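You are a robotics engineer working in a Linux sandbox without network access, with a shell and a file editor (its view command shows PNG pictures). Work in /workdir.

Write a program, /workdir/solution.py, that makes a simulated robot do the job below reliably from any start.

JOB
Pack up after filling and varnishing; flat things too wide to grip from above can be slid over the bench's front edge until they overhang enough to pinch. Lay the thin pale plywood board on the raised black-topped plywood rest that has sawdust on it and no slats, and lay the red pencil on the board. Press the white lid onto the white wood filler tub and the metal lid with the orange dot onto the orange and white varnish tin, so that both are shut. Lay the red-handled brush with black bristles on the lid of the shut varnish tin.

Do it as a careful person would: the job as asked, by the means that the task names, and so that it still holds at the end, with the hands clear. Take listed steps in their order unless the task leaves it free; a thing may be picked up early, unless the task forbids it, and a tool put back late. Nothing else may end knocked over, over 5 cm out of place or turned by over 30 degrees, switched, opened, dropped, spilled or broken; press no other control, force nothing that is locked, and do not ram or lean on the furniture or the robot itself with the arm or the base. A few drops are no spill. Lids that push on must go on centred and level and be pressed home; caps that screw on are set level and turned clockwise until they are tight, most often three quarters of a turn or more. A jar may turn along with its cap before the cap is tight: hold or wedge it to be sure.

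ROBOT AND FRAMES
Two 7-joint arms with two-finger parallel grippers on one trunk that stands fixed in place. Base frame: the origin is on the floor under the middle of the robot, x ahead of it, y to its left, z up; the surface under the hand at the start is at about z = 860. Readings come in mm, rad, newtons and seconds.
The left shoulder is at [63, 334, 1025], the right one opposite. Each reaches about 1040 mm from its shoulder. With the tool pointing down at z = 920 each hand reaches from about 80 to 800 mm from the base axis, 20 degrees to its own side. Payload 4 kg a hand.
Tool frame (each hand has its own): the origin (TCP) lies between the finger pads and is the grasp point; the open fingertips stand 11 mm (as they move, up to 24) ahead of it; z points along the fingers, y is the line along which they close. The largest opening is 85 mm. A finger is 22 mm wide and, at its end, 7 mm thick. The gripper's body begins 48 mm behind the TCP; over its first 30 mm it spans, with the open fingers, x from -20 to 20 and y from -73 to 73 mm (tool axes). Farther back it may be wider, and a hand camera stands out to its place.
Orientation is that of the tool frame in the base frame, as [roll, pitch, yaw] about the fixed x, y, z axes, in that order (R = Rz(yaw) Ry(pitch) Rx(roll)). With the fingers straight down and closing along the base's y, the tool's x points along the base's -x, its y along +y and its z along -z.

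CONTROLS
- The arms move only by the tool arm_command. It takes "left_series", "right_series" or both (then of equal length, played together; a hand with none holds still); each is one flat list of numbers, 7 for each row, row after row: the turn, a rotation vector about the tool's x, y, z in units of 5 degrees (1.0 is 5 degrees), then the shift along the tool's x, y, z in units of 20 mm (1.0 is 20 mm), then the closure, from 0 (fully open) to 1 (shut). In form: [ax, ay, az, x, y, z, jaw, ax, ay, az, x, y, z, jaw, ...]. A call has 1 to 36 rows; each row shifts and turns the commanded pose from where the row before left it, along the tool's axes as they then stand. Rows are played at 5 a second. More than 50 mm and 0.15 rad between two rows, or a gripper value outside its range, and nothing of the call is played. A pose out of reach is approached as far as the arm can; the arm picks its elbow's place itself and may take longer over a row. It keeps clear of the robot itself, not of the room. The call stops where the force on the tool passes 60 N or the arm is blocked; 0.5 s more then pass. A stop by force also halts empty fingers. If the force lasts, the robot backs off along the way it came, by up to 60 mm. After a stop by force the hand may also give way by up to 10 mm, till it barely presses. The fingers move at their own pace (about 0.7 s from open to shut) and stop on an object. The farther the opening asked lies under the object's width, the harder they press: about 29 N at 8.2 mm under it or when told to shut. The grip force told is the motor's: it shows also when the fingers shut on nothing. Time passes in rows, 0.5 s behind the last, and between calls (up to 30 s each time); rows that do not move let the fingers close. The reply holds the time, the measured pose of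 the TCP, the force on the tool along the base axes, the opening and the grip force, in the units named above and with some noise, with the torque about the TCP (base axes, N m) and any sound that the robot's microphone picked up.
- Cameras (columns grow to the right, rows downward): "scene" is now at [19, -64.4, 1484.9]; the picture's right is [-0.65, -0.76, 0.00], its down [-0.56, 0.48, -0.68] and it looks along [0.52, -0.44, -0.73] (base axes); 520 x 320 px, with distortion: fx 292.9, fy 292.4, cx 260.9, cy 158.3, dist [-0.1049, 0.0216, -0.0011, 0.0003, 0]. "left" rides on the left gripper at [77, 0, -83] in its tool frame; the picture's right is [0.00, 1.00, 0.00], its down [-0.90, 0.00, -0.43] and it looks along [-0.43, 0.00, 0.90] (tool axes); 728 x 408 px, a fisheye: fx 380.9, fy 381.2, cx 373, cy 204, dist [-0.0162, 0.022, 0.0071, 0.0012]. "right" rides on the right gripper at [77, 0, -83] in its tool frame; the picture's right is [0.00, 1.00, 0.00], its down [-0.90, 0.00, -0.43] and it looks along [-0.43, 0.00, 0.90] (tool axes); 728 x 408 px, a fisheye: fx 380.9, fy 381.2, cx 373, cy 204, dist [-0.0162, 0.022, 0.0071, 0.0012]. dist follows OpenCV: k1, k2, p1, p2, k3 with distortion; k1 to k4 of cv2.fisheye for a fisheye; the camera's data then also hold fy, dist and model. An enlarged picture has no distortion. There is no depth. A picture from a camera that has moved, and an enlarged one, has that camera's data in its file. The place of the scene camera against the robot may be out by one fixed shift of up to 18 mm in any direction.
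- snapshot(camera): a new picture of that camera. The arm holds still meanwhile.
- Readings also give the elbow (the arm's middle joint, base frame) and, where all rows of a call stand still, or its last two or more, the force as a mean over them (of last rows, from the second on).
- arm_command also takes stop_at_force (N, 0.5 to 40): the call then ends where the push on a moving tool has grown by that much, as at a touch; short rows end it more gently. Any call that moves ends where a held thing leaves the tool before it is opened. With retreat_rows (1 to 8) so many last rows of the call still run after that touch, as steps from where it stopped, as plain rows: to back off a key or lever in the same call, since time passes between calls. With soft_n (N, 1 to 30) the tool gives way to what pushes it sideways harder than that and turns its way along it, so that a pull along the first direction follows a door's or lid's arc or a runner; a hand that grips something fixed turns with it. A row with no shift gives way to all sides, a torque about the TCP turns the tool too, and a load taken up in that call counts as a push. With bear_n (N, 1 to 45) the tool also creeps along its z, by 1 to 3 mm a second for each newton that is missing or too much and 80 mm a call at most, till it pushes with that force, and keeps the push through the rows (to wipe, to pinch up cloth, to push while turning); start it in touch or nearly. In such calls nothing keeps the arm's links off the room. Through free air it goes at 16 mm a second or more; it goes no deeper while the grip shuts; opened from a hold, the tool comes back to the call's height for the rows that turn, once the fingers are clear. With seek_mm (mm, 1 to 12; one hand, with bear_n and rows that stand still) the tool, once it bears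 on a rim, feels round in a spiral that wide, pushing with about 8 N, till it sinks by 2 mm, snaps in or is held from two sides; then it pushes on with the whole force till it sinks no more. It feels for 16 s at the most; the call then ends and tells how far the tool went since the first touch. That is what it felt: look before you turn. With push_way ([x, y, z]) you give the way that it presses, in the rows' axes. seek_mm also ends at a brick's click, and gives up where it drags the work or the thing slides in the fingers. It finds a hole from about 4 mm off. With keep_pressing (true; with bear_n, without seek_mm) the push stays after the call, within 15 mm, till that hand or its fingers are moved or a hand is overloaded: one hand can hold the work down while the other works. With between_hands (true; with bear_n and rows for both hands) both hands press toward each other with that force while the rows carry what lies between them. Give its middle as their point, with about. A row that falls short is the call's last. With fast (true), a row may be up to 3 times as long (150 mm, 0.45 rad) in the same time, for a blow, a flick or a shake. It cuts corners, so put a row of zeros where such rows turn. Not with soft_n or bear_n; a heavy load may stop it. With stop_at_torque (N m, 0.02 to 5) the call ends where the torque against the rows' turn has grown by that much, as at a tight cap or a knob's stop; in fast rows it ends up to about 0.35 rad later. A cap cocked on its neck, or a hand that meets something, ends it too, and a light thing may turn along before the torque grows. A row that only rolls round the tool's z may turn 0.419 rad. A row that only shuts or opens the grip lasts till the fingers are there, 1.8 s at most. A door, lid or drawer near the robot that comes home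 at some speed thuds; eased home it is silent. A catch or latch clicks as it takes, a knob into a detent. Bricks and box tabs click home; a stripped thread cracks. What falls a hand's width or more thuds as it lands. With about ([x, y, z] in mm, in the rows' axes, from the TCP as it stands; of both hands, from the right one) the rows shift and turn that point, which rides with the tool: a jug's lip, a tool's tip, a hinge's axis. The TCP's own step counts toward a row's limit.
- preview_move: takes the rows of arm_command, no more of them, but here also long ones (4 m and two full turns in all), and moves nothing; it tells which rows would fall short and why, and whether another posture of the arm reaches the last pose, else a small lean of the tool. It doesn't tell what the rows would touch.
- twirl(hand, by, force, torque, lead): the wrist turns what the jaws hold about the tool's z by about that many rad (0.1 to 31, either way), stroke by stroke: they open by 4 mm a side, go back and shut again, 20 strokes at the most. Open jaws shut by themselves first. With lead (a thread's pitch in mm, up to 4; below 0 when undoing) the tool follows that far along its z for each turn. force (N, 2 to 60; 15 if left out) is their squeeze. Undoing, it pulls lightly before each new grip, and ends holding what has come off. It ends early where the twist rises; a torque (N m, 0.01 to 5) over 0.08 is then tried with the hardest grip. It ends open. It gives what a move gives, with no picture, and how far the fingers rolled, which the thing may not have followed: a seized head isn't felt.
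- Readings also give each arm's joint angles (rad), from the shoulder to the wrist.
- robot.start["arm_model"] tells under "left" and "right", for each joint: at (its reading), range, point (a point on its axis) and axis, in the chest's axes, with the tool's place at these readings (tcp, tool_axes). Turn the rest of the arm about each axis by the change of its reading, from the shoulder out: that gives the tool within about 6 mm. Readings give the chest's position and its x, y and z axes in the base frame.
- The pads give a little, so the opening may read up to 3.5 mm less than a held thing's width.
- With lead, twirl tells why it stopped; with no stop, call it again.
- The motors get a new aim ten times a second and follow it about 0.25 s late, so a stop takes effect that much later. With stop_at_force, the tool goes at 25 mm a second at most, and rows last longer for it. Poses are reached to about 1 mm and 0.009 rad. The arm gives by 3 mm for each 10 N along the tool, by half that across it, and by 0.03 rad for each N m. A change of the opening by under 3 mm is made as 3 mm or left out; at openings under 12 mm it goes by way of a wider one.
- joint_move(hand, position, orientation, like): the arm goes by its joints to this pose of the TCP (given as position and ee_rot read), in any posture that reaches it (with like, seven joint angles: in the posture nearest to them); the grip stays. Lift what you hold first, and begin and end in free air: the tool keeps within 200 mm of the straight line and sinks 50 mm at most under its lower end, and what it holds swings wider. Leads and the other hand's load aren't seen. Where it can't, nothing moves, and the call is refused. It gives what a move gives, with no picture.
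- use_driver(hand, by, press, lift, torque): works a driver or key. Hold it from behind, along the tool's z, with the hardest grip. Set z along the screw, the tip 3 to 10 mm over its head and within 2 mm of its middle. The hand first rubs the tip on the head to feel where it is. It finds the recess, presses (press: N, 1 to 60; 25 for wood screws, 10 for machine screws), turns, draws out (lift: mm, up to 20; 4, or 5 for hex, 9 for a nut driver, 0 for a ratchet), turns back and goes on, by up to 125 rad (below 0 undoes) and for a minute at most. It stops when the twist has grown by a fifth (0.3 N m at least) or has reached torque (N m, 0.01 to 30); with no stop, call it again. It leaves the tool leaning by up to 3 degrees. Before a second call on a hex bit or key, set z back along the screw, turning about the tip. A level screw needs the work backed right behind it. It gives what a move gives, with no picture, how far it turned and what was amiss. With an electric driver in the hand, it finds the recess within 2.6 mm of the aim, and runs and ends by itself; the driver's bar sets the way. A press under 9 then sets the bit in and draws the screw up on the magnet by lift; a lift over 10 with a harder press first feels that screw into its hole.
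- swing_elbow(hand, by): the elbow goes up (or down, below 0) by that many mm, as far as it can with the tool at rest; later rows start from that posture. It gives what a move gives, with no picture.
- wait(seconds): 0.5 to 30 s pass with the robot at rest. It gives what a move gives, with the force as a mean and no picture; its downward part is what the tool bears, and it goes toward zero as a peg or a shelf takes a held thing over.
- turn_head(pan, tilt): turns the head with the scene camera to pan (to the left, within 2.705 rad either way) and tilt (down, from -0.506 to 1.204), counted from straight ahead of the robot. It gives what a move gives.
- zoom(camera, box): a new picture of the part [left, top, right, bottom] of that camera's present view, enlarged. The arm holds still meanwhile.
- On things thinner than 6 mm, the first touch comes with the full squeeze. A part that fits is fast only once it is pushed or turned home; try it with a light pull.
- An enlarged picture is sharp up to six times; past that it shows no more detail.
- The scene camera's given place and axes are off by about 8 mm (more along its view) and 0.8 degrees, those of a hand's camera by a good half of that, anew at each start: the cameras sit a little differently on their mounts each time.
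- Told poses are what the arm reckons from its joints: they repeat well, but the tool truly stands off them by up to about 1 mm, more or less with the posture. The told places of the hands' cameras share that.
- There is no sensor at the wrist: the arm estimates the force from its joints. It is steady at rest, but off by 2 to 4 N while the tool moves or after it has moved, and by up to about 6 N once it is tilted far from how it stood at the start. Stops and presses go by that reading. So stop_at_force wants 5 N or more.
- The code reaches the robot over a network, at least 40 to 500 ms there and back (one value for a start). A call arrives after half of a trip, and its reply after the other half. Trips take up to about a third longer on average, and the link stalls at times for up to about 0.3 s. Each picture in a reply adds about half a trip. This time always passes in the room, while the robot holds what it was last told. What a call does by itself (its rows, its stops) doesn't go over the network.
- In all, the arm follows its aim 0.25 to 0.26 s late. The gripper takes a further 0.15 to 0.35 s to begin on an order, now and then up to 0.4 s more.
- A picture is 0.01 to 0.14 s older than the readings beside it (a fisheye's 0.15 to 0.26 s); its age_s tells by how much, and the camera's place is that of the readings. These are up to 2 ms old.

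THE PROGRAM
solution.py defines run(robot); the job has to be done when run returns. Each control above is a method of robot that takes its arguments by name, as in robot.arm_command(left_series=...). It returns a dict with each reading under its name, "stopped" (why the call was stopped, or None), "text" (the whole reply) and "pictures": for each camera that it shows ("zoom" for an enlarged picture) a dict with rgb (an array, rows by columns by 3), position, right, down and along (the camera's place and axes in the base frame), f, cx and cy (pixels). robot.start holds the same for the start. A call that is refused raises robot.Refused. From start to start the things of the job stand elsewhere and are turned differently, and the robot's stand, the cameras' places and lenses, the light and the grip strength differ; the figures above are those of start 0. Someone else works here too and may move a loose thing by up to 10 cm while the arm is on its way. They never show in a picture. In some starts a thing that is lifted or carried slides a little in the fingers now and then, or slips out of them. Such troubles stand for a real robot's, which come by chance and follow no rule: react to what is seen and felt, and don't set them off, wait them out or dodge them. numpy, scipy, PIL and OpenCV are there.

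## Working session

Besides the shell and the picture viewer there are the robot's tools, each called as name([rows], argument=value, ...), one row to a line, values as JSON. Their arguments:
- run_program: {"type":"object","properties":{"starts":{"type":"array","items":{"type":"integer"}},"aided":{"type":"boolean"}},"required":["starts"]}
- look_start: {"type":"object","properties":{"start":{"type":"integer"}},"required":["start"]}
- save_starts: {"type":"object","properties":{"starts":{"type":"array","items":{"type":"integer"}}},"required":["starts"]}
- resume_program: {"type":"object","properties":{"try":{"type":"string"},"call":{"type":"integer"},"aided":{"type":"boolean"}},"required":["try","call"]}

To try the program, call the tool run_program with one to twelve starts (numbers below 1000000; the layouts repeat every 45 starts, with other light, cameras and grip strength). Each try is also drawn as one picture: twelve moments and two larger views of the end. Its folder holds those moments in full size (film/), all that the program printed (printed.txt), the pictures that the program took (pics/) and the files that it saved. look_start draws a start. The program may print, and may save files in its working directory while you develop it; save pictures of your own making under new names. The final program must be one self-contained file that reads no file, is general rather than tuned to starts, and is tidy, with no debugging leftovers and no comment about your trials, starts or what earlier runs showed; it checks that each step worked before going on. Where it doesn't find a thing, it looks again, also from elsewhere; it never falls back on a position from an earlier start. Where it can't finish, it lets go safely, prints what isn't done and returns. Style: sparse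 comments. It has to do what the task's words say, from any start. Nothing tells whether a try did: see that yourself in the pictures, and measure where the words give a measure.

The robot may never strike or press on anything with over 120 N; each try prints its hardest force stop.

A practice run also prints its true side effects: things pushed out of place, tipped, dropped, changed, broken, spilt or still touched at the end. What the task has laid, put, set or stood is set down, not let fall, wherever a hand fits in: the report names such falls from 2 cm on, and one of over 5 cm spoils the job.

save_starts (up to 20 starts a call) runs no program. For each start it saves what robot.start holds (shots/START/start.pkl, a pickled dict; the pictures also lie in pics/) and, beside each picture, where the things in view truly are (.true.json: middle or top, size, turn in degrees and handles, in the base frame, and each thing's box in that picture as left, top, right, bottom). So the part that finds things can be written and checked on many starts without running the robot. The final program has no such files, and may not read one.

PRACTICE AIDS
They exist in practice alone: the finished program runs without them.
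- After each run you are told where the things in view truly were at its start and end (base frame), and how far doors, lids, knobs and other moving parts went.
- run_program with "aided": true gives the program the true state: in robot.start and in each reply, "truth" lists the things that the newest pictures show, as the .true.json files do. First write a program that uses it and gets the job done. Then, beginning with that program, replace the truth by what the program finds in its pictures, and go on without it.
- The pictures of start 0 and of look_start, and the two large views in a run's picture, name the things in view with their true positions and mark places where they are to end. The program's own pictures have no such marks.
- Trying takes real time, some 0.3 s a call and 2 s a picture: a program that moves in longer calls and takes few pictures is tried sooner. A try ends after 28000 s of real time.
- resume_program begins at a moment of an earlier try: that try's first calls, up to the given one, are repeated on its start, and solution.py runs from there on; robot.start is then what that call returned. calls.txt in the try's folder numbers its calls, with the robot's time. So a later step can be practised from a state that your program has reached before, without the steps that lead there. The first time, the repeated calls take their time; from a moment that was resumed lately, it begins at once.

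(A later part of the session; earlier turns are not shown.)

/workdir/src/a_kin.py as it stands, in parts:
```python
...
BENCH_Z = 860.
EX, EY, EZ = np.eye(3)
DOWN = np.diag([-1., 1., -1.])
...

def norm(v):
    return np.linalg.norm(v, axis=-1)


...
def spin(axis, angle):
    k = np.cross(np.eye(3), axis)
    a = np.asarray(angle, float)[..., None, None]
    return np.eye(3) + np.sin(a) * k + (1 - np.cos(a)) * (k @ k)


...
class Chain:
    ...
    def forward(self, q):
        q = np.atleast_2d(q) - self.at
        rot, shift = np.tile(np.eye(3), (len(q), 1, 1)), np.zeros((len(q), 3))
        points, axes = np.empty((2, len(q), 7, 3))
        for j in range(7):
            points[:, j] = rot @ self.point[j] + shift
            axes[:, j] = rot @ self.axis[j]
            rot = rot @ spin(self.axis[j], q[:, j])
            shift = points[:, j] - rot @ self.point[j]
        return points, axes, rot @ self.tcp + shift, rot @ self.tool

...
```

```bash
cd /workdir && sed -n 261,510p src/f_job.py
```

```text
    def add_lifts(self, option):
        for cost, poses in self.lifts(option.hand, option.thing, option.poses[1], self.solids(option.thing.kind)):
            yield option.extended(cost, poses, self.add_goals)

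    def add_goals(self, option):
        for cost, goal in self.settings(option.thing, option.poses[1], option.support):
            lay = carried(option.poses[1], option.thing, goal)
            if self.rig.in_range(option.hand, lay):
                yield option.extended(cost, [], self.add_setting, goal=goal)

    def add_setting(self, option):
        thing, take, raised = option.thing, option.poses[1], option.poses[-1]
        lay, others = carried(take, thing, option.goal), self.solids(thing.kind, bench=False)
        end = [lay, shifted(lay, -40 * lay[1][:, 2]), shifted(lay, 60 * EZ - 45 * lay[1][:, 2])]
        cost = hand_cost([shifted(lay, 65 * EZ)] + end, 40., [s for s in others if s is not option.support], 5.)
        for height in (65., 100., 135.) if np.isfinite(cost) else ():
            way = [(at(raised[0], lay[0][2] + height), raised[1]), shifted(lay, height * EZ)]
            gaps = sweep_gap(way, hand_balls(8.), others), sweep_gap(way + [shifted(lay, 20 * EZ)], load_balls(thing, take), others)
            if min(gaps) > 14:
                yield option.extended(cost + height / 1000, way + end, None if thing.long else self.add_centring)
                return

    def add_centring(self, option):
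        """Favours a setting from which the same hand goes straight on to centre the lid."""
        for cost, poses in self.crook_pushes(option.goal, option.support, 6.):
            yield option.extended(cost, poses)
        yield option.extended(1., [], self.add_other_hand)

    def add_other_hand(self, option):
        pushes = self.crook_pushes(option.goal, option.support, 6.)
        plan = self.rig.best([Option(cost, hand, poses, 50.) for cost, poses in pushes for hand in HANDS], self.solids())
        yield option.extended(plan.cost if plan else np.inf, [])

    def slide_to_edge(self, thing, support):
        """Brings a flat thing to where it overhangs and an arm can pinch it, or first clears its way."""
        edge, options = self.edge, []
        u, v = edge.u(thing.xy), edge.v(thing.xy)
        straight = thing.yaw - wrap(2 * (thing.yaw - edge.yaw)) / 2 if thing.long else thing.yaw
        for shift in (0, 15, 45, -45, 90, -90, 140, -140):
            end = thing.moved(edge.xy(u + shift, PINCH[thing.kind][0]), straight)
            ways = [[thing, end]] + [[thing, end.moved(edge.xy(*via)), end] for via in ((u + shift, v), (u, PINCH[thing.kind][0] + 25))]
            blocked, way = min(((self.in_the_way(way), way) for way in ways), key=lambda entry: len(entry[0]))
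            if all(isinstance(s, Thing) and s.top < BENCH_Z + 30 for s in blocked):
                options += self.transfers(end, support, abs(shift) / 200 + 1.5 * len(blocked), way=way, blocked=blocked)
        plan = self.rig.best(options, self.solids(thing.kind))
        if not plan:
            raise OutOfReach(f'no arm can take the {thing.kind} from the edge')
        way = plan.way
        if plan.blocked:
            lane = [a.moved(a.xy + (b.xy - a.xy) * t) for a, b in zip(way, way[1:]) for t in np.linspace(0, 1, 5)]
            blocker = self.find(plan.blocked[0].kind)
            self.relocate(blocker, self.free_places(blocker, lane))
        else:
            self.drag(way)

    def reach_overhang(self, thing, support):
        """Slides a flat thing until it overhangs enough, and brings a hand in front of it."""
        for _ in range(7):
            askew = abs(wrap(2 * (thing.yaw - self.edge.yaw))) / 2 if thing.long else 0
            if self.edge.v(thing.xy) < PINCH[thing.kind][0] + (8 if thing.long else 4) and askew < 0.2:
                try:
                    return self.begin(self.transfers(thing, support))
                except OutOfReach:
                    thing = self.find(thing.kind)
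            self.slide_to_edge(thing, support)
            thing = self.find(thing.kind)
        raise Trouble(f'the {thing.kind} does not come to the edge')

    def pinch_and_set(self, thing, support):
        plan = self.reach_overhang(thing, support)
        rig, hand = self.rig, plan.hand
        rig.move(hand, plan.poses[:1], exact=True)
        if rig.play(hand, plan.poses[1:2], 5., stop_at_force=8.):
            self.give_up(plan.poses[0], Trouble(f'the fingers did not get round the {thing.kind}'))
        self.close_on(plan, max(0.8, thing.height - 4), thing.height + 3)
        rig.move(hand, plan.poses[2:7], 25., 0.08)
        by = self.support_shift(support)
        over, lay, back, away = (shifted(pose, by) for pose in plan.poses[6:10])
        rig.move(hand, [over], 20., exact=True)
        rig.touch(hand, lay[0] + (-1 if thing.long else 0.5) * EZ - rig.aim[hand][0], 6.)
        if rig.pose(hand)[0][2] > lay[0][2] + 12:
            raise Trouble(f'the {thing.kind} is caught on something')
        rig.grip(hand, thing.height + 9)
        rig.grip(hand, 44. if thing.kind == 'white lid' else 30.)
        self.carrying, self.things[thing.kind] = None, plan.goal.moved(plan.goal.xy + by[:2])
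        rig.move(hand, [back], 8.)
        rig.move(hand, [away])

    def crook_pushes(self, lid, pot, overshoot):
        apart, opening = norm(pot.xy - lid.xy), lid.radius
        nest, tip = np.sqrt(lid.radius ** 2 - (opening / 2) ** 2), tip_length(opening)
        for turn in np.radians([0, 15, -15, 30, -30] if apart > 5 else np.arange(-180, 180, 20)):
            yaw = bearing(pot.xy - lid.xy) + turn
            ahead = at(heading(yaw), 0.)
            holds = [(pitch, downward(yaw + np.pi, pitch - np.pi / 2), [4., 0., tip]) for pitch in (0., 0.28)]
            holds += [(0.2, downward(yaw + np.pi * (side > 0)), [11. * side, 0., tip - 14]) for side in (1, -1)]
            for cost, rot, at_rim in holds:
                home = (at(pot.xy, pot.top) - rot @ at_rim, rot)
                first, last = shifted(home, -(nest + apart + 16) * ahead), shifted(home, (overshoot - nest) * ahead)
                off = shifted(last, -14 * ahead)
                poses = [shifted(first, 55 * EZ), first, last, off, shifted(off, 55 * EZ)]
                yield cost + abs(turn) * apart / 20 + hand_cost(poses[:3], opening, self.solids(lid.kind, pot.kind)), poses

    def centre_lid(self, lid, pot, overshoot):
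        """Pushes the lid over the pot's mouth in the crook of the two fingers, which ends at the pot's wall."""
        plan = self.begin(Option(cost + 0.8 * (hand != self.hand), hand, poses, lid.radius)
                          for cost, poses in self.crook_pushes(lid, pot, overshoot) for hand in HANDS)
        rig, hand = self.rig, plan.hand
        hover, first, last, off, above = plan.poses
        if self.has_moved(lid, 10.):
            raise Moved(lid.kind)
        rig.move(hand, [shifted(first, 30 * EZ)], exact=True)
        if rig.play(hand, [first], 5., stop_at_force=7.) or self.has_moved(lid, 10.):
            self.give_up(hover, Moved(lid.kind))
        rig.play(hand, [last], 2.5, stop_at_force=10.)
        self.things[lid.kind] = lid.moved(pot.xy)
        rig.move(hand, [off], 3.)
        rig.move(hand, [above])

    def press_lid(self, lid, pot):
        """Presses on the lid's middle and tells whether it snapped home."""
        options = []
        for hand in HANDS:
            for lean, turn, rot in stances(self.rig.chain[hand].shoulder, lid.xy, (0.5, 0.9, 1.25)):
                on = (at(lid.xy, pot.top) - lowest_tip(rot, 20.), rot)
                poses = [shifted(on, 60 * EZ), shifted(on, -8 * EZ)]
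                cost = 0.3 * np.sin(2 * lean) + 0.02 * turn + 0.8 * (hand != self.hand)
                options.append(Option(cost, hand, poses, 20., add_hand_cost, near=self.solids(lid.kind, pot.kind)))
        plan = self.begin(options)
        rig, hand, hover = self.rig, plan.hand, plan.poses[0]
        rig.move(hand, [shifted(hover, -40 * EZ)], exact=True)
        if self.has_moved(lid, 8.):
            self.give_up(hover, Moved(lid.kind))
        if rig.touch(hand, -26 * EZ):
            rig.play(hand, [shifted(rig.aim[hand], -14 * EZ)], 0.4, stop_at_force=30.)
        rig.move(hand, [hover], 15.)
        return 'snap' in rig.heard or 'click' in rig.heard

    def lay_board(self):
        board = self.find('board')
        if board.base < REST_Z - 20:
            self.pinch_and_set(board, self.rest)
            board = self.find('board')
        if lies_on(board, self.rest, 250) and not lies_on(board, self.rest, 15):
            self.drag([board, board.moved(self.rest.xy)])
            board = self.find('board')
        if not lies_on(board, self.rest, 15):
            raise Trouble('the board is not in the middle of the rest')

    def lay_pencil(self):
        def goals_for(pencil):
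            board = self.things['board']
            first = wrap(2 * (board.yaw - pencil.yaw)) / 2
            turns = [(abs(skew), first + half + skew) for half in (0, np.pi, -np.pi) for skew in (0, 0.25, -0.25, 0.5, -0.5)]
            return [(0.6 * skew + 0.05 * abs(turn), pencil.moved(board.xy, pencil.yaw + turn, board.top))
                    for skew, turn in turns if abs(turn) < 3]

        def is_laid():
            pencil, board = self.find('pencil'), self.things['board']
            return lies_on(pencil, board, 60) and board.flat_distance(pencil.outline()).max() < 0

        if not is_laid():
            self.bring(self.things['pencil'], goals_for, self.things['board'])
            if not is_laid():
                raise Trouble('the pencil is not on the board')

    def shut(self, kind):
        name = LID_OF[kind]
        pot, lid = self.find(kind), self.find(name)
        if not lies_on(lid, self.things[kind], pot.radius + 10):
            self.snapped.discard(kind)
            self.pinch_and_set(lid, self.things[kind])
        self.rig.heard = ''
        for overshoot in (3.5, 6.):
            if kind in self.snapped:
                return
            self.centre_lid(self.things[name], self.things[kind], overshoot)
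            if self.press_lid(self.things[name], self.things[kind]):
                self.snapped.add(kind)
            if not lies_on(self.find(name), self.things[kind], 6 if kind in self.snapped else pot.radius):
                self.snapped.discard(kind)
                break
        if kind not in self.snapped:
            raise Trouble(f'the {name} did not snap home')

    def lay_brush(self):
        def goals_for(brush):
            lid = self.things['metal lid']
            return [(0.05 * abs(turn), brush.moved(lid.xy - 6 * heading(brush.yaw + turn), brush.yaw + turn, lid.top))
                    for turn in np.radians(np.arange(-170, 171, 20))]

        if not lies_on(self.find('brush'), self.things['metal lid'], 25):
            self.bring(self.things['brush'], goals_for, self.things['metal lid'])
            if not lies_on(self.find('brush'), self.things['metal lid'], 25):
                raise Trouble('the brush is not on the lid')

    def let_go(self):
        """Puts back what is still held, the way it came, and draws the hand away."""
        rig, hand, plan, self.carrying = self.rig, self.hand, self.carrying, None
        if plan and rig.width(hand) > 0.8:
            take = plan.poses[1]
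            way = dense([shifted(take, 20 * EZ)] + plan.poses[2:7 if plan.thing.kind in PINCH else 4])
            here = int(np.argmin([norm(p - rig.pose(hand)[0]) for p, _ in way]))
            rig.play(hand, [(at(rig.aim[hand][0], way[here][0][2]), rig.aim[hand][1])] + way[here::-1])
            rig.play(hand, [take], 2., stop_at_force=8.)
            rig.grip(hand, plan.opening)
            rig.play(hand, plan.poses[:1], 10.)
        elif plan or rig.reading['stopped']:
            rig.grip(hand, max(rig.opening[hand], 20.))

    def attempt(self, step):
        """Tries a step until it has worked; returns what went wrong if it never does."""
        problem = None
        for _ in range(7):
            try:
                if problem:
                    self.refresh()
                step()
                return None
            except Trouble as trouble:
                problem = trouble
                self.let_go()
        return problem

    def clear_hands(self):
        for hand in HANDS:
            self.rig.park(hand, self.solids())


def run(robot):
    job = Job(robot)
    steps = [('lay the board on the rest', job.lay_board),
             ('lay the pencil on the board', job.lay_pencil),
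             ('shut the filler tub', lambda: job.shut('tub')),
             ('shut the varnish tin', lambda: job.shut('tin')),
             ('lay the brush on the tin', job.lay_brush)]
    try:
        job.survey()
    except Trouble as problem:
        print(f'Nothing is done: {problem}.')
        return
    for k, (_, step) in enumerate(steps):
        problem = job.attempt(step)
        if problem:
            print(f'Not done: {", ".join(name for name, _ in steps[k:])} ({problem}).')
            break
    job.attempt(job.clear_hands)
```

```bash
cd /workdir && cat dev/e_truth.py dev/z_log.py dev/fake.py dev/common.py dev/build_truth.sh dev/show.sh
```

```text
CAMERA = np.array([77., 0., -83.])
NAMES={'plywood shim':'board','wood filler tub':'tub','wood varnish tin':'tin','glue brush':'brush','lid':'metal lid','pencil':'pencil','filler tub lid':'white lid'}
class Lookout:
    def __init__(self, robot):
        self.robot, self.rig = robot, Rig(robot)
        self.things, self.hand, self.held = {}, 'right', None

    def solids(self, *without, bench=True):
        return [self.bench] * bench + self.fixtures + [t for kind, t in self.things.items() if kind not in without]

    def begin(self, options):
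        plan = self.rig.begin(options, self.solids())
        self.hand = plan.hand
        return plan

    def picture(self, camera):
        r=self.robot.snapshot(camera=camera); self.absorb(r['truth']); return r['pictures'][camera]

    def absorb(self, T):
        for t in T:
            if t['name'] in NAMES:
                k=NAMES[t['name']]; b=t['foot_top_z'][0]
                if self.carrying and self.carrying.thing.kind==k: continue
                self.things[k]=Thing(k,t['centre'],np.radians(t['yaw']+90*(k=='board')),BENCH_Z if b<865 else b)

    def look_at(self, target, away=240., hands=HANDS):
        options, solids = [], self.solids()
        for hand in hands:
            radial = bearing(target - self.rig.chain[hand].shoulder)
            for turn, slant, flip in itertools.product((0, 0.6, -0.6, 1.2, -1.2, 1.8, -1.8), (-0.15, 0.05, 0.3, 0.55, 0.8), (1, 0)):
                sight = at(np.sin(slant) * heading(radial + turn), -np.cos(slant))
                rot = downward(radial + turn + np.pi * flip, (-slant if flip else slant) - 0.36)
                pose = (target - away * sight - rot @ CAMERA, rot)
                hidden = distance(target - np.outer(np.arange(40, away, 15), sight), solids).min() < 20
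                cost = abs(slant) + 0.05 * abs(turn) + hidden + 0.4 * (hand != self.hand)
                options.append(Option(cost + float(tightness(sweep_gap([pose], hand_balls(85.), solids), 15, 40)), hand, [pose], 85.))
        return self.picture(self.begin(options).hand)

    def find(self, kind):
        t=self.things[kind]
        self.look_at(at(t.xy,t.top), 330. if kind=='board' else 260.)
        return self.things[kind]

    def refresh(self):
        self.picture('scene')

    def has_moved(self, thing, limit=5.):
        self.picture(self.hand)
        return norm(self.things[thing.kind].xy-thing.xy)>limit

    def check_grip(self, thing):
        self.picture(self.hand)

    def support_shift(self, support):
        if not isinstance(support,Thing): return np.zeros(3)
        self.picture(self.hand)
        return at(self.things[support.kind].xy-support.xy,0.)

    def survey(self):
        rig=self.rig
        T={t['name']:t for t in self.robot.start['truth']}; self.absorb(T.values())
        r=T['left plywood rest']; yaw=np.radians(r['yaw']+90); o=np.array(r['top'][:2])
        e=self.edge=Edge(yaw,o@heading(yaw)-135); u0=e.u(o)
        self.bench=e.block(-2000,2000,0,900,BENCH_Z)
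        P=np.array([(-195,0),(90,0),(210,100),(210,165),(190,250),(-130,260),(-195,190)],float)
        self.rest=Block(e.xy(P[:,0]+u0,P[:,1]),REST_Z); self.rest.xy=o
        P=np.array([(745,75),(810,0),(1200,0),(1200,260),(755,260)],float)
        self.fixtures=[self.rest,Block(e.xy(P[:,0]+u0,P[:,1]),REST_Z),e.block(u0+825,u0+1300,30,260,1035),e.block(u0-900,u0-215,0,900,1100),e.block(u0-900,u0+20,295,900,1150),e.block(u0,u0+185,270,900,950),e.block(u0+120,u0+170,230,280,982),e.block(-2000,2000,530,900,1050),e.block(-2000,2000,620,900,2000)]
        self.bay=(u0+210,u0+745)
        for hand,s in zip(HANDS,(1,-1)):
            rig.parking[hand]=np.array([rig.chain[hand].sign[0]*(yaw+s*1.5),0.05,0,1.3,0,1.7,0])
        if not hasattr(self.robot,'snapshot'): return
        for hand in HANDS: rig.park(hand,self.solids())
        self.picture('scene')
        self.robot.zoom(camera='scene',box=[100,0,420,320])
        for hand,spots in (('left',[(0,130),(270,200)]),('right',[(450,230),(720,260)])):
            for u,v in spots:
                self.look_at(at(e.xy(u0+u,v),BENCH_Z),460.,[hand])
            target=at(e.xy(u0+(230 if hand=='left' else 620),120),BENCH_Z+30)
            radial = bearing(target - self.rig.chain[hand].shoulder)
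            for yw,lean,away in ((np.pi,-0.75,330),(np.pi+1.4,-0.1,300),(np.pi-1.4,-0.1,300)):
                rot=downward(radial+yw,lean); sight=rot@[-0.36,0,0.93]
                try:
                    self.begin([Option(b/100,hand,[(target-away*sight-rot@CAMERA-at(b*heading(radial),0),rot)],85.) for b in (0,50,100)]); self.picture(hand)
                except OutOfReach: print('calib view not reached',hand,yw)


# ---- development logging ----
import pickle as _pk, time as _tm, os as _os
np.set_printoptions(precision=1, suppress=True, linewidth=200)
_log = open('out.txt', 'w', buffering=1)
_N = {'plywood shim':'board','wood filler tub':'tub','wood varnish tin':'tin','glue brush':'brush','lid':'metal lid','pencil':'pencil','filler tub lid':'white lid'}
def LOG(*a): print(*a, file=_log)
def _fmt(x):
    if isinstance(x, Thing): return f'<{x.kind} {x.xy[0]:.1f} {x.xy[1]:.1f} {np.degrees(x.yaw):.0f} z{x.base:.0f}>'
    if isinstance(x, (list, tuple)) and len(x) < 4: return '['+' '.join(map(_fmt, x))+']'
    if isinstance(x, Option): return f'({x.hand} cost {x.cost:.2f} z{x.poses[0][1][:,2]} q{x.posture})'
    if isinstance(x, (float, np.floating)): return f'{x:.1f}'
    if isinstance(x, (str, bool, np.bool_, int, type(None))) or (isinstance(x, np.ndarray) and x.size < 8): return str(x)
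    return '.'
class _Spy:
    def __init__(s, robot):
        s.r = robot; s.start = robot.start; s.Refused = robot.Refused; s.n = 0; s.last = {}; s.reading = robot.start
        _os.makedirs('data', exist_ok=True)
    def __getattr__(s, name):
        def call(**kw):
            try: r = getattr(s.r, name)(**kw)
            except s.Refused as e:
                LOG('    REFUSED', name, kw.get('hand'), np.array(kw.get('like', 0)), 'from', np.array(s.reading.get(str(kw.get('hand'))+'_joint angles', 0)), str(e)[:200]); raise
            s.n += 1
            if 'clock' in r: s.reading = r
            if name == 'preview_move':
                if 'every row' not in r['text']: LOG('   ', s.n, 'PREVIEW', r['text'][:200])
            elif name == 'arm_command' or (name == 'joint_move' and (r['stopped'] or np.abs(np.subtract(kw['like'], r[kw['hand']+'_joint angles'])).max() > 0.3)):
                h = kw.get('hand') or ('left' if 'left_series' in kw else 'right')
                LOG('   ', s.n, f"{r['clock']:.0f}s", name[0], h[0], np.array(r[h+'_position']), 'F', np.array(r[h+'_contact_force']), 'w', r[h+'_gripper_width'], ' '.join(f'{k[:4]}={v}' for k, v in kw.items() if k in ('bear_n', 'stop_at_force')), (r['stopped'] or '').split(':')[-1][:32], 'HEARD '+str(r['heard']) if 'heard' in r else '', 'OUT OF REACH' if 'out of reach' in r['text'] else '', f"LIKE {np.array(kw['like'])} {np.array(r[h+'_joint angles'])}" if 'like' in kw else '')
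            elif 'heard' in r: LOG('   ', s.n, name, 'HEARD', r['heard'])
            for c, p in r.get('pictures', {}).items():
                cv2.imwrite(f'data/{s.n:03d}_{c}.png', p['rgb'][:, :, ::-1])
                _pk.dump(({k: v for k, v in p.items() if k != 'rgb'}, r.get('truth'), {k: v for k, v in s.reading.items() if k.startswith(('left', 'right'))}, list(_stack)), open(f'data/{s.n:03d}_{c}.pkl', 'wb'))
                LOG('   ', s.n, 'PIC', c)
            for t in r.get('truth') or []:
                if t['name'] in _N:
                    v = (*t['centre'], t.get('yaw'), t.get('tilt'))
                    if s.last.get(t['name']) != v:
                        s.last[t['name']] = v; LOG('        TRUE', _N[t['name']], *[int(a) if a is not None else a for a in v])
            return r
        return call
_stack = []
def _trace(cls, name):
    f = getattr(cls, name, None)
    if f is None: return
    def g(self, *a, **k):
        LOG('>'*(len(_stack)+1), name, *map(_fmt, a)); _stack.append(name+' '+' '.join(map(_fmt, a))); t = _tm.process_time()
        try:
            r = f(self, *a, **k)
        except Trouble as e:
            LOG('!'*len(_stack), name, type(e).__name__, str(e)[:90]); raise
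        finally:
            _stack.pop()
        if r is not None: LOG('<'*(len(_stack)+1), name, _fmt(r), f'cpu{_tm.process_time()-t:.1f}')
        return r
    setattr(cls, name, g)
for _n in 'survey calibrate overview find search has_moved in_hand support_shift drag relocate let_go refresh pick_and_lay slide_to_edge pinch_and_set centre_lid press_lid lay_board lay_pencil shut lay_brush begin recover put_down lid_and_pot'.split(): _trace(Job, _n)
_run = run
def run(robot):
    t = _tm.time()
    try: _run(_Spy(robot))
    finally: LOG('REAL', round(_tm.time()-t), 'CPU', round(_tm.process_time()))
# offline kinematic run of the planner: python dev/fake.py starts...
import sys,pickle,time,os
os.environ['OMP_NUM_THREADS']='1'; os.environ['OPENBLAS_NUM_THREADS']='1'
sys.path.insert(0,'/workdir/dev'); import common
exec(''.join(open('/workdir/'+f).read() for f in ('src/a_kin.py','src/b_world.py','src/c_rig.py','dev/e_truth.py','src/f_job.py')))
np.set_printoptions(precision=1,suppress=True,linewidth=200)
class R:
    Refused=KeyError
def _set(rig,h,q):
    _,_,tcp,tool=rig.chain[h].forward(q); r=rig.reading=dict(rig.reading)
    r[h+'_joint angles']=q; r[h+'_position']=tcp[0]
    with warnings.catch_warnings():
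        warnings.simplefilter('ignore'); r[h+'_ee_rot']=Rotation.from_matrix(tool[0]).as_euler('xyz')
def hop(s,h,q):
    _set(s,h,q); s.aim[h]=s.pose(h); ST['hops']+=1; return True
def play(s,h,poses,step=35.,turn=.11,still=0,**o):
    q=s.joints(h)[None]
    for p,rot in dense([s.aim[h]]+poses):
        for _ in range(2):
            q=s.chain[h].approach(q,p,rot)[0]
    _set(s,h,q[0]); s.reading[h+'_gripper_width']=s.opening[h]
    if poses: s.aim[h]=poses[-1]
    s.heard='snap'
def touch(s,h,by,force=5.):
    s.play(h,[shifted(s.aim[h],by-unit(by)*min(8,norm(by)/2))]); return True
Rig.hop,Rig.play,Rig.touch,Rig.reaches=hop,play,touch,lambda *a:True
Job.close_on=lambda s,plan,a,b:setattr(s,'carrying',plan)
Lookout.picture=lambda s,c:None
_b=Lookout.begin
def begin(s,options):
    who=sys._getframe(1).f_code.co_name; h0=ST['hops']
    try: p=_b(s,options)
    except OutOfReach: ST['log'].append(who[:5].upper()+'!'); raise
    if who!='look_at' or p.cost>1: ST['log'].append(f"{who[:4]}:{p.hand[0]}{p.cost:.1f}"+(f"/{np.degrees(np.arccos(-p.poses[0][1][2,2])):.0f}" if who[:4] in('pick','pres','drag') else f"/{np.degrees(wrap(bearing(p.poses[0][1][:,2])-s.edge.yaw)):.0f}" if who[:4]=='reac' else '')+(f'w{p.width}' if who[:4]=='pick' else ''))
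    if who[:4]=='reac':
        pts=s.rig.chain[p.hand].forward(p.posture)[0][0]; ST['log'][-1]+=f"e{pts[3,0]/100:.0f}"
    if V: print(ST['log'][-1] if who!='look_at' else 'look '+p.hand,p.posture,ST['hops']-h0)
    return p
Lookout.begin=begin
def attempt(s,step):
    try: step()
    except Trouble as e: return e
Job.attempt=attempt
V=len(sys.argv)==2
for n in map(int,sys.argv[1:]):
    ST={'hops':0,'log':[]}; r=R(); r.start=pickle.load(open(f'/workdir/shots/{n}/start.pkl','rb')); T=common.truth(n)
    if 'filler tub lid' not in T:
        o,u,v=common.bench(n); T['filler tub lid']={'name':'filler tub lid','centre':o+430*u-50*v,'yaw':0,'foot_top_z':[860,870]}
    r.start['truth']=list(T.values()); t=time.process_time()
    run(r); print(n,f"{time.process_time()-t:.0f}s h{ST['hops']}",' '.join(x for x in ST['log'][:30] if V or not (x[:4] in('drag','pres','cent') and float(x[6:9])<0.8)),flush=True)
import json,pickle,numpy as np,cv2
def load_pic(base):
    c=json.load(open(base+'.json'))
    for k in ['position','right','down','along','dist']:
        if k in c: c[k]=np.array(c[k],float)
    c['rgb']=cv2.imread(base+'.png')[:,:,::-1].copy()
    return c
def truth(s):
    T={}
    for c in ['scene','left','right']:
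        for t in json.load(open(f'/workdir/shots/{s}/pics/000_{c}.true.json'))['things']: T[t['name']]=t
    return T
def bench(s):
    T=truth(s); a=np.radians(T['left plywood rest']['yaw'])
    return np.array(T['left plywood rest']['top'][:2]),np.array([np.cos(a),np.sin(a)]),np.array([-np.sin(a),np.cos(a)])
def project(c,P):
    d=P-c['position']; x=d@c['right']; y=d@c['down']; z=d@c['along']
    m=c.get('model')
    if m=='fisheye':
        r=np.hypot(x,y)+1e-9; th=np.arctan2(r,z); k=c['dist']; t2=th*th
        td=th*(1+t2*(k[0]+t2*(k[1]+t2*(k[2]+t2*k[3])))); a=x/r*td; b=y/r*td
    else:
        ok=z>1; z=np.maximum(z,1); a=x/z;b=y/z
        if m=='radial':
            k=c['dist']; r2=a*a+b*b; g=1+r2*(k[0]+r2*(k[1]+r2*k[4]))
            a,b=a*g+2*k[2]*a*b+k[3]*(r2+2*a*a),b*g+k[2]*(r2+2*b*b)+2*k[3]*a*b
        a=np.where(ok,a,1e3)
    return np.stack([c['f']*a+c['cx'],c.get('fy',c['f'])*b+c['cy']],-1)
def ortho(c,B,z,u0,u1,v0,v1,res):
    o,u,v=B
    U,V=np.meshgrid(np.arange(u0,u1,res),np.arange(v1,v0,-res))
    P=np.dstack([o[0]+U*u[0]+V*v[0],o[1]+U*u[1]+V*v[1],np.full(U.shape,z)])
    q=project(c,P).astype(np.float32)
    return cv2.remap(c['rgb'],q[...,0],q[...,1],cv2.INTER_LINEAR)
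import glob
NAMES={'plywood shim':'board','wood filler tub':'tub','wood varnish tin':'tin','glue brush':'brush','lid':'metal lid','pencil':'pencil','filler tub lid':'white lid'}
def load_data(f):
    c,T,R,stack=pickle.load(open(f[:-4]+'.pkl','rb'))
    c=dict(c); c['rgb']=cv2.imread(f[:-4]+'.png')[:,:,::-1].copy()
    for k in ['position','right','down','along','dist']:
        if k in c: c[k]=np.array(c[k],float)
    return c,{NAMES.get(t['name'],t['name']):t for t in T or []},R,stack
cd /workdir; cat src/a_kin.py src/b_world.py src/c_rig.py dev/e_truth.py src/f_job.py dev/z_log.py > solution.py
# show.sh rundir from-pattern lines
grep -v "begin \. \|PIC\|has_moved.*<\|has_moved False\|support_shift\|^>* find\|w 8[45]\.[0-9] *$" /workdir/runs/$1/out.txt | awk "/$2/{f=1} f" | sed 's/the force on the tool changed b/TOUCH/; s/  */ /g' | cut -c1-150 | head -$3
```

View /workdir/start0/pics/000_scene.png

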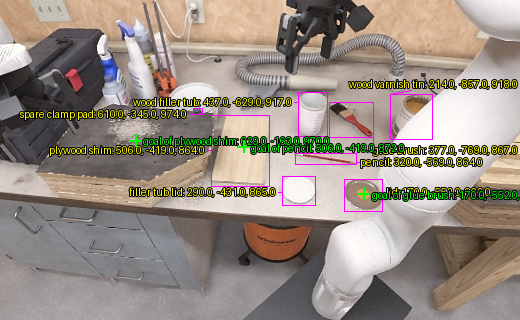

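```bash
cd /workdir && cat dev/mont.py dev/layouts.py; python dev/layouts.py 2>&1 | head -50; ls runs runs/013_start2 runs/013_start2/data | head -120
```

```text
import cv2,sys,numpy as np
# mont.py out cols scale files...
out,cols,sc=sys.argv[1],int(sys.argv[2]),float(sys.argv[3])
ims=[]
for f in sys.argv[4:]:
    im=cv2.imread(f)
    im=cv2.resize(im,None,fx=sc,fy=sc,interpolation=cv2.INTER_AREA if sc<1 else cv2.INTER_CUBIC)
    p=f.split('/')
    cv2.putText(im,(p[1][-9:]+' ' if len(p)>2 else '')+p[-1][:-4],(3,12),0,0.42,(0,255,255),1)
    ims.append(im)
H=max(i.shape[0] for i in ims);W=max(i.shape[1] for i in ims)
rows=(len(ims)+cols-1)//cols
M=np.zeros((rows*H,cols*W,3),np.uint8)
for k,i in enumerate(ims): M[k//cols*H:k//cols*H+i.shape[0],k%cols*W:k%cols*W+i.shape[1]]=i
cv2.imwrite(out,M)
import json,pickle,numpy as np,glob
names=['plywood shim','left plywood rest','wood filler tub','wood varnish tin','glue brush','lid','pencil','filler tub lid','spare clamp pad']
other=set()
for s in range(45):
    T={}
    for c in ['scene','left','right']:
        for t in json.load(open(f'shots/{s}/pics/000_{c}.true.json'))['things']:
            T[t['name']]=t
            if t['name'] not in names: other.add(t['name'])
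    st=pickle.load(open(f'shots/{s}/start.pkl','rb'))
    yaw=T['left plywood rest']['yaw'] if 'left plywood rest' in T else T['lid']['yaw']
    a=np.radians(yaw)
    u=np.array([np.cos(a),np.sin(a)]); v=np.array([-np.sin(a),np.cos(a)])
    o=np.array(T['left plywood rest']['top'][:2]) if 'left plywood rest' in T else None
    line=f'{s:2d} yaw{yaw+90:5.0f} robot({-o@u:5.0f},{-o@v:5.0f}) '
    for n in names:
        if n in T and n!='left plywood rest':
            p=np.array(T[n]['centre'][:2])-o
            line+=f"{n.split()[-1][:4]}({p@u:4.0f},{p@v:4.0f},{(T[n]['yaw']-yaw+180)%360-180:4.0f}) "
        elif n!='left plywood rest': line+=n.split()[-1][:4]+'(      --      ) '
    print(line, st['head pan, tilt'])
print(other)
 0 yaw  -45 robot(  330, -560) shim( 268,  94,   0) tub( 465, 194, 177) tin( 784, 197, 159) brus( 607, 250, 126) lid( 600, -49,   0) penc( 506,  69,  -7) lid( 429, -50,   0) pad( 142, 115,  25)  [-0.709, 0.824]
 1 yaw    0 robot(  330, -510) shim( 268,  94,   0) tub( 495, 263,-157) tin( 620, 210,   0) brus( 737, 210,  77) lid( 600, -50,   0) penc( 448, 114, 170) lid( 430, -50,   0) pad( 143, 115,  25)  [0.094, 0.838]
 2 yaw    0 robot(  280, -460) shim( 268,  94,   0) tub( 458, 214,-119) tin( 731, 265, -79) brus( 588, 251,-103) lid( 600, -50,   0) penc( 543,  90,   0) lid(      --      ) pad( 143, 115,  25)  [0.045, 0.965]
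 3 yaw    0 robot(  380, -460) shim( 268,  94,   0) tub( 467, 250,  38) tin( 627, 308, -73) brus( 682,  84, 171) lid( 600, -50,   0) penc( 470,  82,-123) lid( 430, -50,   0) pad( 143, 115,  25)  [0.195, 0.77]
 4 yaw    0 robot(  330, -510) shim( 268,  94,   0) tub( 467, 123, -51) tin( 741, 232, 175) brus( 648,  85,  -6) lid( 600, -50,   0) penc( 526, -53, -98) lid( 430, -50,   0) pad( 142, 115,  25)  [-0.009, 0.86]
 5 yaw   45 robot(  330, -510) shim( 268,  94,   0) tub( 429, 190,-133) tin( 577, 252,  37) brus( 724,  71,  90) lid( 600, -50,   0) penc( 441,  80,   0) lid( 430, -49,   0) pad( 142, 115,  25)  [0.911, 0.803]
 6 yaw    0 robot(  330, -560) shim( 268,  94,   0) tub( 436, 171, -15) tin( 716, 249,-148) brus( 665, 106,  -3) lid( 600, -50,   0) penc( 440,  80,   0) lid( 430, -50,   0) pad( 143, 115,  25)  [0.075, 0.86]
 7 yaw    0 robot(  330, -460) shim( 268,  94,   0) tub( 458, 249,   2) tin( 724, 296, -51) brus( 540, 244,  86) lid( 600, -50,   0) penc( 496, 120, 170) lid( 430, -50,   0) pad( 142, 115,  25)  [0.105, 0.941]
 8 yaw    0 robot(  280, -510) shim( 268,  94,   0) tub( 520, 215, -57) tin( 833, 231,  -7) brus( 636, 264,  75) lid( 600, -50,   0) penc( 427,  78,-141) lid( 430, -50,   0) pad( 143, 115,  25)  [0.009, 0.918]
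 9 yaw    0 robot(  380, -560) shim( 268,  94,   0) tub( 437, 156, 163) tin( 754, 304, -75) brus( 648, 134,  56) lid( 600, -50,   0) penc( 440,  80,   0) lid( 430, -50,   0) pad(      --      )  [0.042, 0.745]
10 yaw    0 robot(  380, -510) shim( 268,  94,   0) tub( 438, 253, -12) tin( 711, 235,   0) brus( 665,  78, 146) lid( 600, -50,   0) penc( 523, -67, -86) lid( 430, -50,   0) pad(      --      )  [0.141, 0.911]
11 yaw    0 robot(  330, -460) shim( 268,  94,   0) tub( 531, 184,  72) tin( 777, 208,   8) brus( 714, -69,  97) lid( 600, -50,   0) penc( 416, 226, -91) lid( 430, -50,   0) pad( 143, 115,  25)  [-0.01, 0.935]
12 yaw    0 robot(  280, -460) shim( 268,  94,   0) tub( 490, 267,-169) tin( 664, 216,-132) brus( 630,  80,   0) lid( 600, -50,   0) penc( 496, 107, -97) lid( 430, -50,   0) pad( 143, 115,  25)  [-0.016, 0.824]
13 yaw    0 robot(  330, -510) shim( 268,  94,   0) tub( 447, 236, 179) tin( 819, 218,  85) brus( 666, 114,-176) lid( 600, -50,   0) penc( 531,  35,-166) lid( 430, -50,   0) pad( 142, 115,  25)  [0.072, 0.721]
14 yaw    0 robot(  380, -460) shim( 268,  94,   0) tub( 547, 189, -68) tin( 749, 207, -93) brus( 653,  63, 174) lid( 600, -50,   0) penc( 460,  53,   3) lid(      --      ) pad(      --      )  [0.133, 0.747]
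15 yaw    0 robot(  330, -460) shim( 282, 101,   6) tub( 499, 231, 106) tin( 731, 204,-174) brus( 719,  14,  75) lid( 600, -50,   0) penc( 475, 102,-138) lid( 430, -50,   0) pad( 143, 115,  25)  [0.117, 0.763]
16 yaw    0 robot(  380, -560) shim( 268,  94,   0) tub( 492, 176,-101) tin( 625, 151, 103) brus( 813, 220, 155) lid( 600, -50,   0) penc( 464,  53,  21) lid( 430, -50,   0) pad(      --      )  [0.131, 0.855]
17 yaw    0 robot(  380, -560) shim( 268,  94,   0) tub( 428, 117, -40) tin( 831, 286,  89) brus( 706,  36, 101) lid( 600, -50,   0) penc( 535, 152,  89) lid(      --      ) pad(      --      )  [0.188, 0.742]
18 yaw    0 robot(  330, -560) shim( 268,  94,   0) tub( 395, 160, 175) tin( 665, 320, -55) brus( 536, 265, -96) lid( 600, -50,   0) penc( 440,  80,   0) lid( 430, -50,   0) pad(      --      )  [0.227, 0.728]
19 yaw    0 robot(  330, -560) shim( 268,  94,   0) tub( 410, 172,  96) tin( 690, 162, 168) brus( 560, 304,   5) lid( 600, -50,   0) penc( 489,  28,-175) lid( 430, -50,   0) pad(      --      )  [0.178, 0.845]
20 yaw    0 robot(  280, -510) shim( 268,  94,   0) tub( 481, 233, -49) tin( 832, 281,-157) brus( 669, 122,-104) lid( 600, -50,   0) penc( 518,  94,-138) lid(      --      ) pad(      --      )  [0.021, 0.756]
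21 yaw    0 robot(  330, -460) shim( 268,  94,   0) tub( 453, 238, -98) tin( 588, 242,-129) brus( 630,  80,   0) lid( 600, -50,   0) penc( 537,  14,-179) lid( 430, -50,   0) pad( 143, 115,  25)  [0.229, 0.785]
22 yaw    0 robot(  430, -410) shim( 268,  94,   0) tub( 459, 232,-137) tin( 754, 286,  75) brus( 766, 147, 177) lid( 600, -50,   0) penc( 587,  55, -35) lid( 430, -50,   0) pad( 143, 115,  25)  [0.155, 0.867]
23 yaw    0 robot(  380, -560) shim( 268,  94,   0) tub( 521, 223,  -8) tin( 697, 309,-102) brus( 718,  30, -81) lid( 600, -50,   0) penc( 509, 134,  -3) lid( 430, -50,   0) pad(      --      )  [-0.038, 0.644]
24 yaw    0 robot(  380, -460) shim( 268,  94,   0) tub( 442, 235,  15) tin( 646, 228, 139) brus( 514,  28, -93) lid( 600, -50,   0) penc( 409,  90,  56) lid( 430, -50,   0) pad( 142, 115,  25)  [0.216, 0.93]
25 yaw    0 robot(  380, -460) shim( 268,  94,   0) tub( 447, 171,  13) tin( 773, 191,  81) brus( 606,  41, 171) lid( 600, -50,   0) penc( 359, 150, -90) lid( 430, -50,   0) pad( 142, 115,  25)  [0.148, 1.016]
26 yaw    0 robot(  330, -510) shim( 268,  94,   0) tub( 449, 190,-148) tin( 645, 288, -57) brus( 665, 101,-180) lid( 600, -50,   0) penc( 445,  56, 171) lid( 430, -50,   0) pad( 142, 115,  25)  [0.026, 0.703]
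27 yaw    0 robot(  330, -460) shim( 268,  94,   0) tub( 444, 149, 178) tin( 547, 278,   7) brus( 676, 106,   0) lid( 600, -50,   0) penc( 440,  80,   0) lid( 430, -50,   0) pad( 142, 115,  25)  [0.136, 0.923]
28 yaw    0 robot(  330, -460) shim( 268,  94,   0) tub( 474, 213,-141) tin( 798, 268, -45) brus( 630,  80,   0) lid( 600, -50,   0) penc( 440,  80,   0) lid( 430, -50,   0) pad( 143, 115,  25)  [0.051, 0.984]
29 yaw    0 robot(  380, -460) shim( 268,  94,   0) tub( 492, 214, -36) tin( 665, 233,-130) brus( 630,  80,   0) lid( 600, -50,   0) penc( 440,  56,-170) lid( 430, -50,   0) pad( 143, 115,  25)  [0.274, 0.979]
30 yaw    0 robot(  280, -460) shim( 268,  94,   0) tub( 448, 175,-138) tin( 704, 294, 114) brus( 599, 253,  90) lid( 600, -50,   0) penc( 440,  80,   0) lid( 430, -50,   0) pad( 143, 115,  25)  [-0.054, 0.953]
31 yaw    0 robot(  280, -460) shim( 268,  94,   0) tub( 568, 206, -36) tin( 704, 250,-163) brus( 674,  77,-160) lid( 600, -50,   0) penc( 431,  63, 153) lid( 430, -50,   0) pad( 143, 115,  25)  [0.136, 0.81]
32 yaw    0 robot(  330, -510) shim( 268,  94,   0) tub( 411, 155,-175) tin( 658, 238,-115) brus( 631,  63, -20) lid( 600, -50,   0) penc( 502, 133, -85) lid( 430, -50,   0) pad(      --      )  [0.182, 0.764]
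33 yaw    0 robot(  330, -560) shim( 268,  94,   0) tub( 450, 165, 176) tin( 703, 243, 126) brus( 704,  12,-102) lid( 600, -50,   0) penc( 499,  19,  90) lid(      --      ) pad(      --      )  [0.03, 0.784]
34 yaw    0 robot(  280, -510) shim( 268,  94,   0) tub( 499, 157, 175) tin( 652, 276, -15) brus( 796, 227,-110) lid( 600, -50,   0) penc( 597,  40,-170) lid( 430, -50,   0) pad( 143, 115,  25)  [-0.065, 0.744]
35 yaw    0 robot(  330, -460) shim( 268,  94,   0) tub( 513, 184, 109) tin( 823, 283, 121) brus( 653, 104,-128) lid( 600, -50,   0) penc( 415, 110, -98) lid( 430, -50,   0) pad( 143, 115,  25)  [0.093, 0.712]
36 yaw    0 robot(  380, -510) shim( 268,  94,   0) tub( 424, 172, 158) tin( 691, 206, 143) brus( 724, -46, -86) lid( 600, -50,   0) penc( 509, 166,  98) lid( 430, -50,   0) pad(      --      )  [0.12, 0.962]
37 yaw    0 robot(  330, -510) shim( 268,  94,   0) tub( 439, 264,-109) tin( 578, 280, -66) brus( 679,  30,  87) lid( 600, -50,   0) penc( 383,-126,-180) lid( 430, -50,   0) pad( 143, 115,  25)  [0.188, 0.923]
38 yaw    0 robot(  280, -560) shim( 268,  94,   0) tub( 445, 269, -18) tin( 575, 191,  78) brus( 713, 171, -89) lid( 600, -50,   0) penc( 371, 145, -85) lid( 430, -50,   0) pad(      --      )  [-0.105, 0.887]
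39 yaw    0 robot(  280, -560) shim( 268,  94,   0) tub( 439, 155, 109) tin( 725, 294, 153) brus( 565, 209,-105) lid( 600, -50,   0) penc( 578,  22, 177) lid( 430, -50,   0) pad( 143, 115,  25)  [-0.052, 0.892]
40 yaw    0 robot(  330, -560) shim( 268,  94,   0) tub( 441, 183, -94) tin( 708, 315, 135) brus( 680, 158,  31) lid( 600, -50,   0) penc( 440,  80,   0) lid( 430, -50,   0) pad(      --      )  [-0.007, 0.935]
41 yaw    0 robot(  280, -460) shim( 268,  94,   0) tub( 499, 204, -67) tin( 715, 285, -33) brus( 639, 100, 178) lid( 600, -50,   0) penc( 474,  24,-177) lid( 430, -50,   0) pad( 143, 115,  25)  [0.023, 0.92]
42 yaw    0 robot(  330, -460) shim( 268,  94,   0) tub( 487, 175,  48) tin( 702,  90, -95) brus( 778, 202,   4) lid( 600, -50,   0) penc( 481,  55, -22) lid( 430, -50,   0) pad( 143, 115,  25)  [-0.007, 0.85]
43 yaw    0 robot(  380, -460) shim( 268,  94,   0) tub( 407, 188,  86) tin( 733, 303,-163) brus( 647,  88, 164) lid( 600, -50,   0) penc( 485,  97,  86) lid( 430, -50,   0) pad( 142, 115,  25)  [0.154, 0.82]
44 yaw  -45 robot(  380, -510) shim( 268,  94,   0) tub( 528, 183,-163) tin( 763, 187,  -1) brus( 631,  64, 167) lid( 600, -49,   0) penc( 402, 238, -84) lid( 430, -49,   0) pad( 142, 115,  25)  [-0.597, 0.929]
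{'toolbox handle', 'blue spray bottle trigger', 'black toolbox', 'rough cut pine slat', 'alcohol bottle cap', 'toolbox latch', 'sanded pine slat', 'toolbox lid', 'grey shop rag', 'white pail', 'rubbing alcohol bottle', 'blue spray bottle', 'hand brush'}
runs:
002_start1
005_start1
006_start1
007_start1
008_start1
009_start1
010_start1
011_start1
012_start1
013_start2
013_start3
013_start6
014_start3
015_start3
016_start3

runs/013_start2:
calls.txt
data
film
film.png
out.txt
pics
printed.txt
solution.py

runs/013_start2/data:
007_left.pkl
007_left.png
011_left.pkl
011_left.png
015_left.pkl
015_left.png
022_left.pkl
022_left.png
028_left.pkl
028_left.png
032_left.pkl
032_left.png
039_right.pkl
039_right.png
042_right.pkl
042_right.png
047_right.pkl
047_right.png
051_right.pkl
051_right.png
056_right.pkl
056_right.png
060_right.pkl
060_right.png
063_right.pkl
063_right.png
066_right.pkl
066_right.png
072_right.pkl
072_right.png
074_right.pkl
074_right.png
080_right.pkl
080_right.png
106_right.pkl
106_right.png
126_scene.pkl
126_scene.png
132_right.pkl
132_right.png
138_right.pkl
138_right.png
144_right.pkl
144_right.png
152_right.pkl
152_right.png
155_right.pkl
155_right.png
159_right.pkl
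159_right.png
165_right.pkl
165_right.png
167_right.pkl
167_right.png
173_right.pkl
173_right.png
178_right.pkl
178_right.png
180_right.pkl
180_right.png
186_right.pkl
186_right.png
191_right.pkl
191_right.png
193_right.pkl
193_right.png
199_right.pkl
199_right.png
210_right.pkl
210_right.png
221_right.pkl
221_right.png
233_right.pkl
233_right.png
246_right.pkl
246_right.png
250_right.pkl
250_right.png
256_right.pkl
256_right.png
258_right.pkl
258_right.png
265_right.pkl
265_right.png
271_right.pkl
271_right.png
273_right.pkl
273_right.png
280_right.pkl
280_right.png
299_left.pkl
299_left.png
```

```bash
cd /workdir && python - <<'E'
p='/workdir/src/a_kin.py'; s=open(p).read()
s=s.replace('''def norm(v):
    return np.linalg.norm(v, axis=-1)
''','''def norm(v):
    return np.sqrt(np.einsum('...i,...i', v, v))
''')
s=s.replace('''    k = np.cross(np.eye(3), axis)
    a = np.asarray(angle, float)[..., None, None]
    return np.eye(3) + np.sin(a) * k + (1 - np.cos(a)) * (k @ k)''','''    x, y, z = axis
    k = np.array([[0., -z, y], [z, 0., -x], [-y, x, 0.]])
    a = np.asarray(angle, float)[..., None, None]
    return IDENTITY + np.sin(a) * k + (1 - np.cos(a)) * (k @ k)''')
s=s.replace("EX, EY, EZ = np.eye(3)","EX, EY, EZ = IDENTITY = np.eye(3)")
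s=s.replace("rot, shift = np.tile(np.eye(3), (len(q), 1, 1)), np.zeros((len(q), 3))","rot, shift = IDENTITY, 0.")
open(p,'w').write(s)
E
python - <<'E'
import numpy as np
print(np.cross(np.eye(3),[1,2,3]))
E
(time timeout 500 python -m cProfile -s tottime dev/fake.py 40 14 2>&1 | head -30)
```

```text
[[ 0. -3.  2.]
 [ 3.  0. -1.]
 [-2.  1.  0.]]
Not done: lay the brush on the tin (there is no way to move the brush).
40 44s h63 reac:r0.7/-10e1 pick:l0.6/46w8 reac:l0.4/0e1 reac:r0.8/-40e2 PICK_! PICK_!
14 49s h94 reac:r1.2/-20e-2 pick:l0.2/0w8 reac:r1.0/-30e1 reac:r1.7/-50e1 cent:r1.1 pick:r0.1/0w39
         45700647 function calls (45668305 primitive calls) in 93.798 seconds

   Ordered by: internal time

   ncalls  tottime  percall  cumtime  percall filename:lineno(function)
  1277120   12.990    0.000   12.990    0.000 {method 'reduce' of 'numpy.ufunc' objects}
    48825   10.579    0.000   31.886    0.001 <string>:208(distance)
   332323    7.315    0.000    9.267    0.000 <string>:180(flat_distance)
    94691    7.063    0.000   14.163    0.000 <string>:83(forward)
   754342    6.976    0.000    7.801    0.000 <string>:48(spin)
   560457    4.248    0.000   15.596    0.000 <string>:204(flat_distance)
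    48768    3.323    0.000   21.505    0.000 <string>:97(approach)
   550428    3.163    0.000    4.536    0.000 function_base.py:26(linspace)
    22782    2.829    0.000   29.796    0.001 <string>:408(clearance)
    49117    2.716    0.000    3.110    0.000 _linalg.py:1689(svd)
  1450294    2.436    0.000    2.436    0.000 {built-in method numpy.array}
   230987    2.310    0.000    8.372    0.000 <string>:185(outline)
   635149    1.617    0.000    2.097    0.000 shape_base.py:380(stack)
    78810    1.332    0.000    2.595    0.000 numeric.py:2373(isclose)
    29609    1.326    0.000    3.853    0.000 <string>:256(between)
   588723    1.224    0.000    2.675    0.000 <string>:23(norm)
    45564    1.148    0.000    8.607    0.000 <string>:401(arm_balls)
   588723    1.001    0.000    1.001    0.000 {built-in method numpy._core._multiarray_umath.c_einsum}
    53716    0.992    0.000    2.655    0.000 numeric.py:1556(cross)
   558634    0.893    0.000    3.162    0.000 <string>:39(perp)
    48768    0.892    0.000    1.183    0.000 _linalg.py:557(inv)
     6938    0.655    0.000   13.850    0.002 <string>:856(settings)
real	1m34.013s
user	1m33.885s
sys	0m0.059s
```

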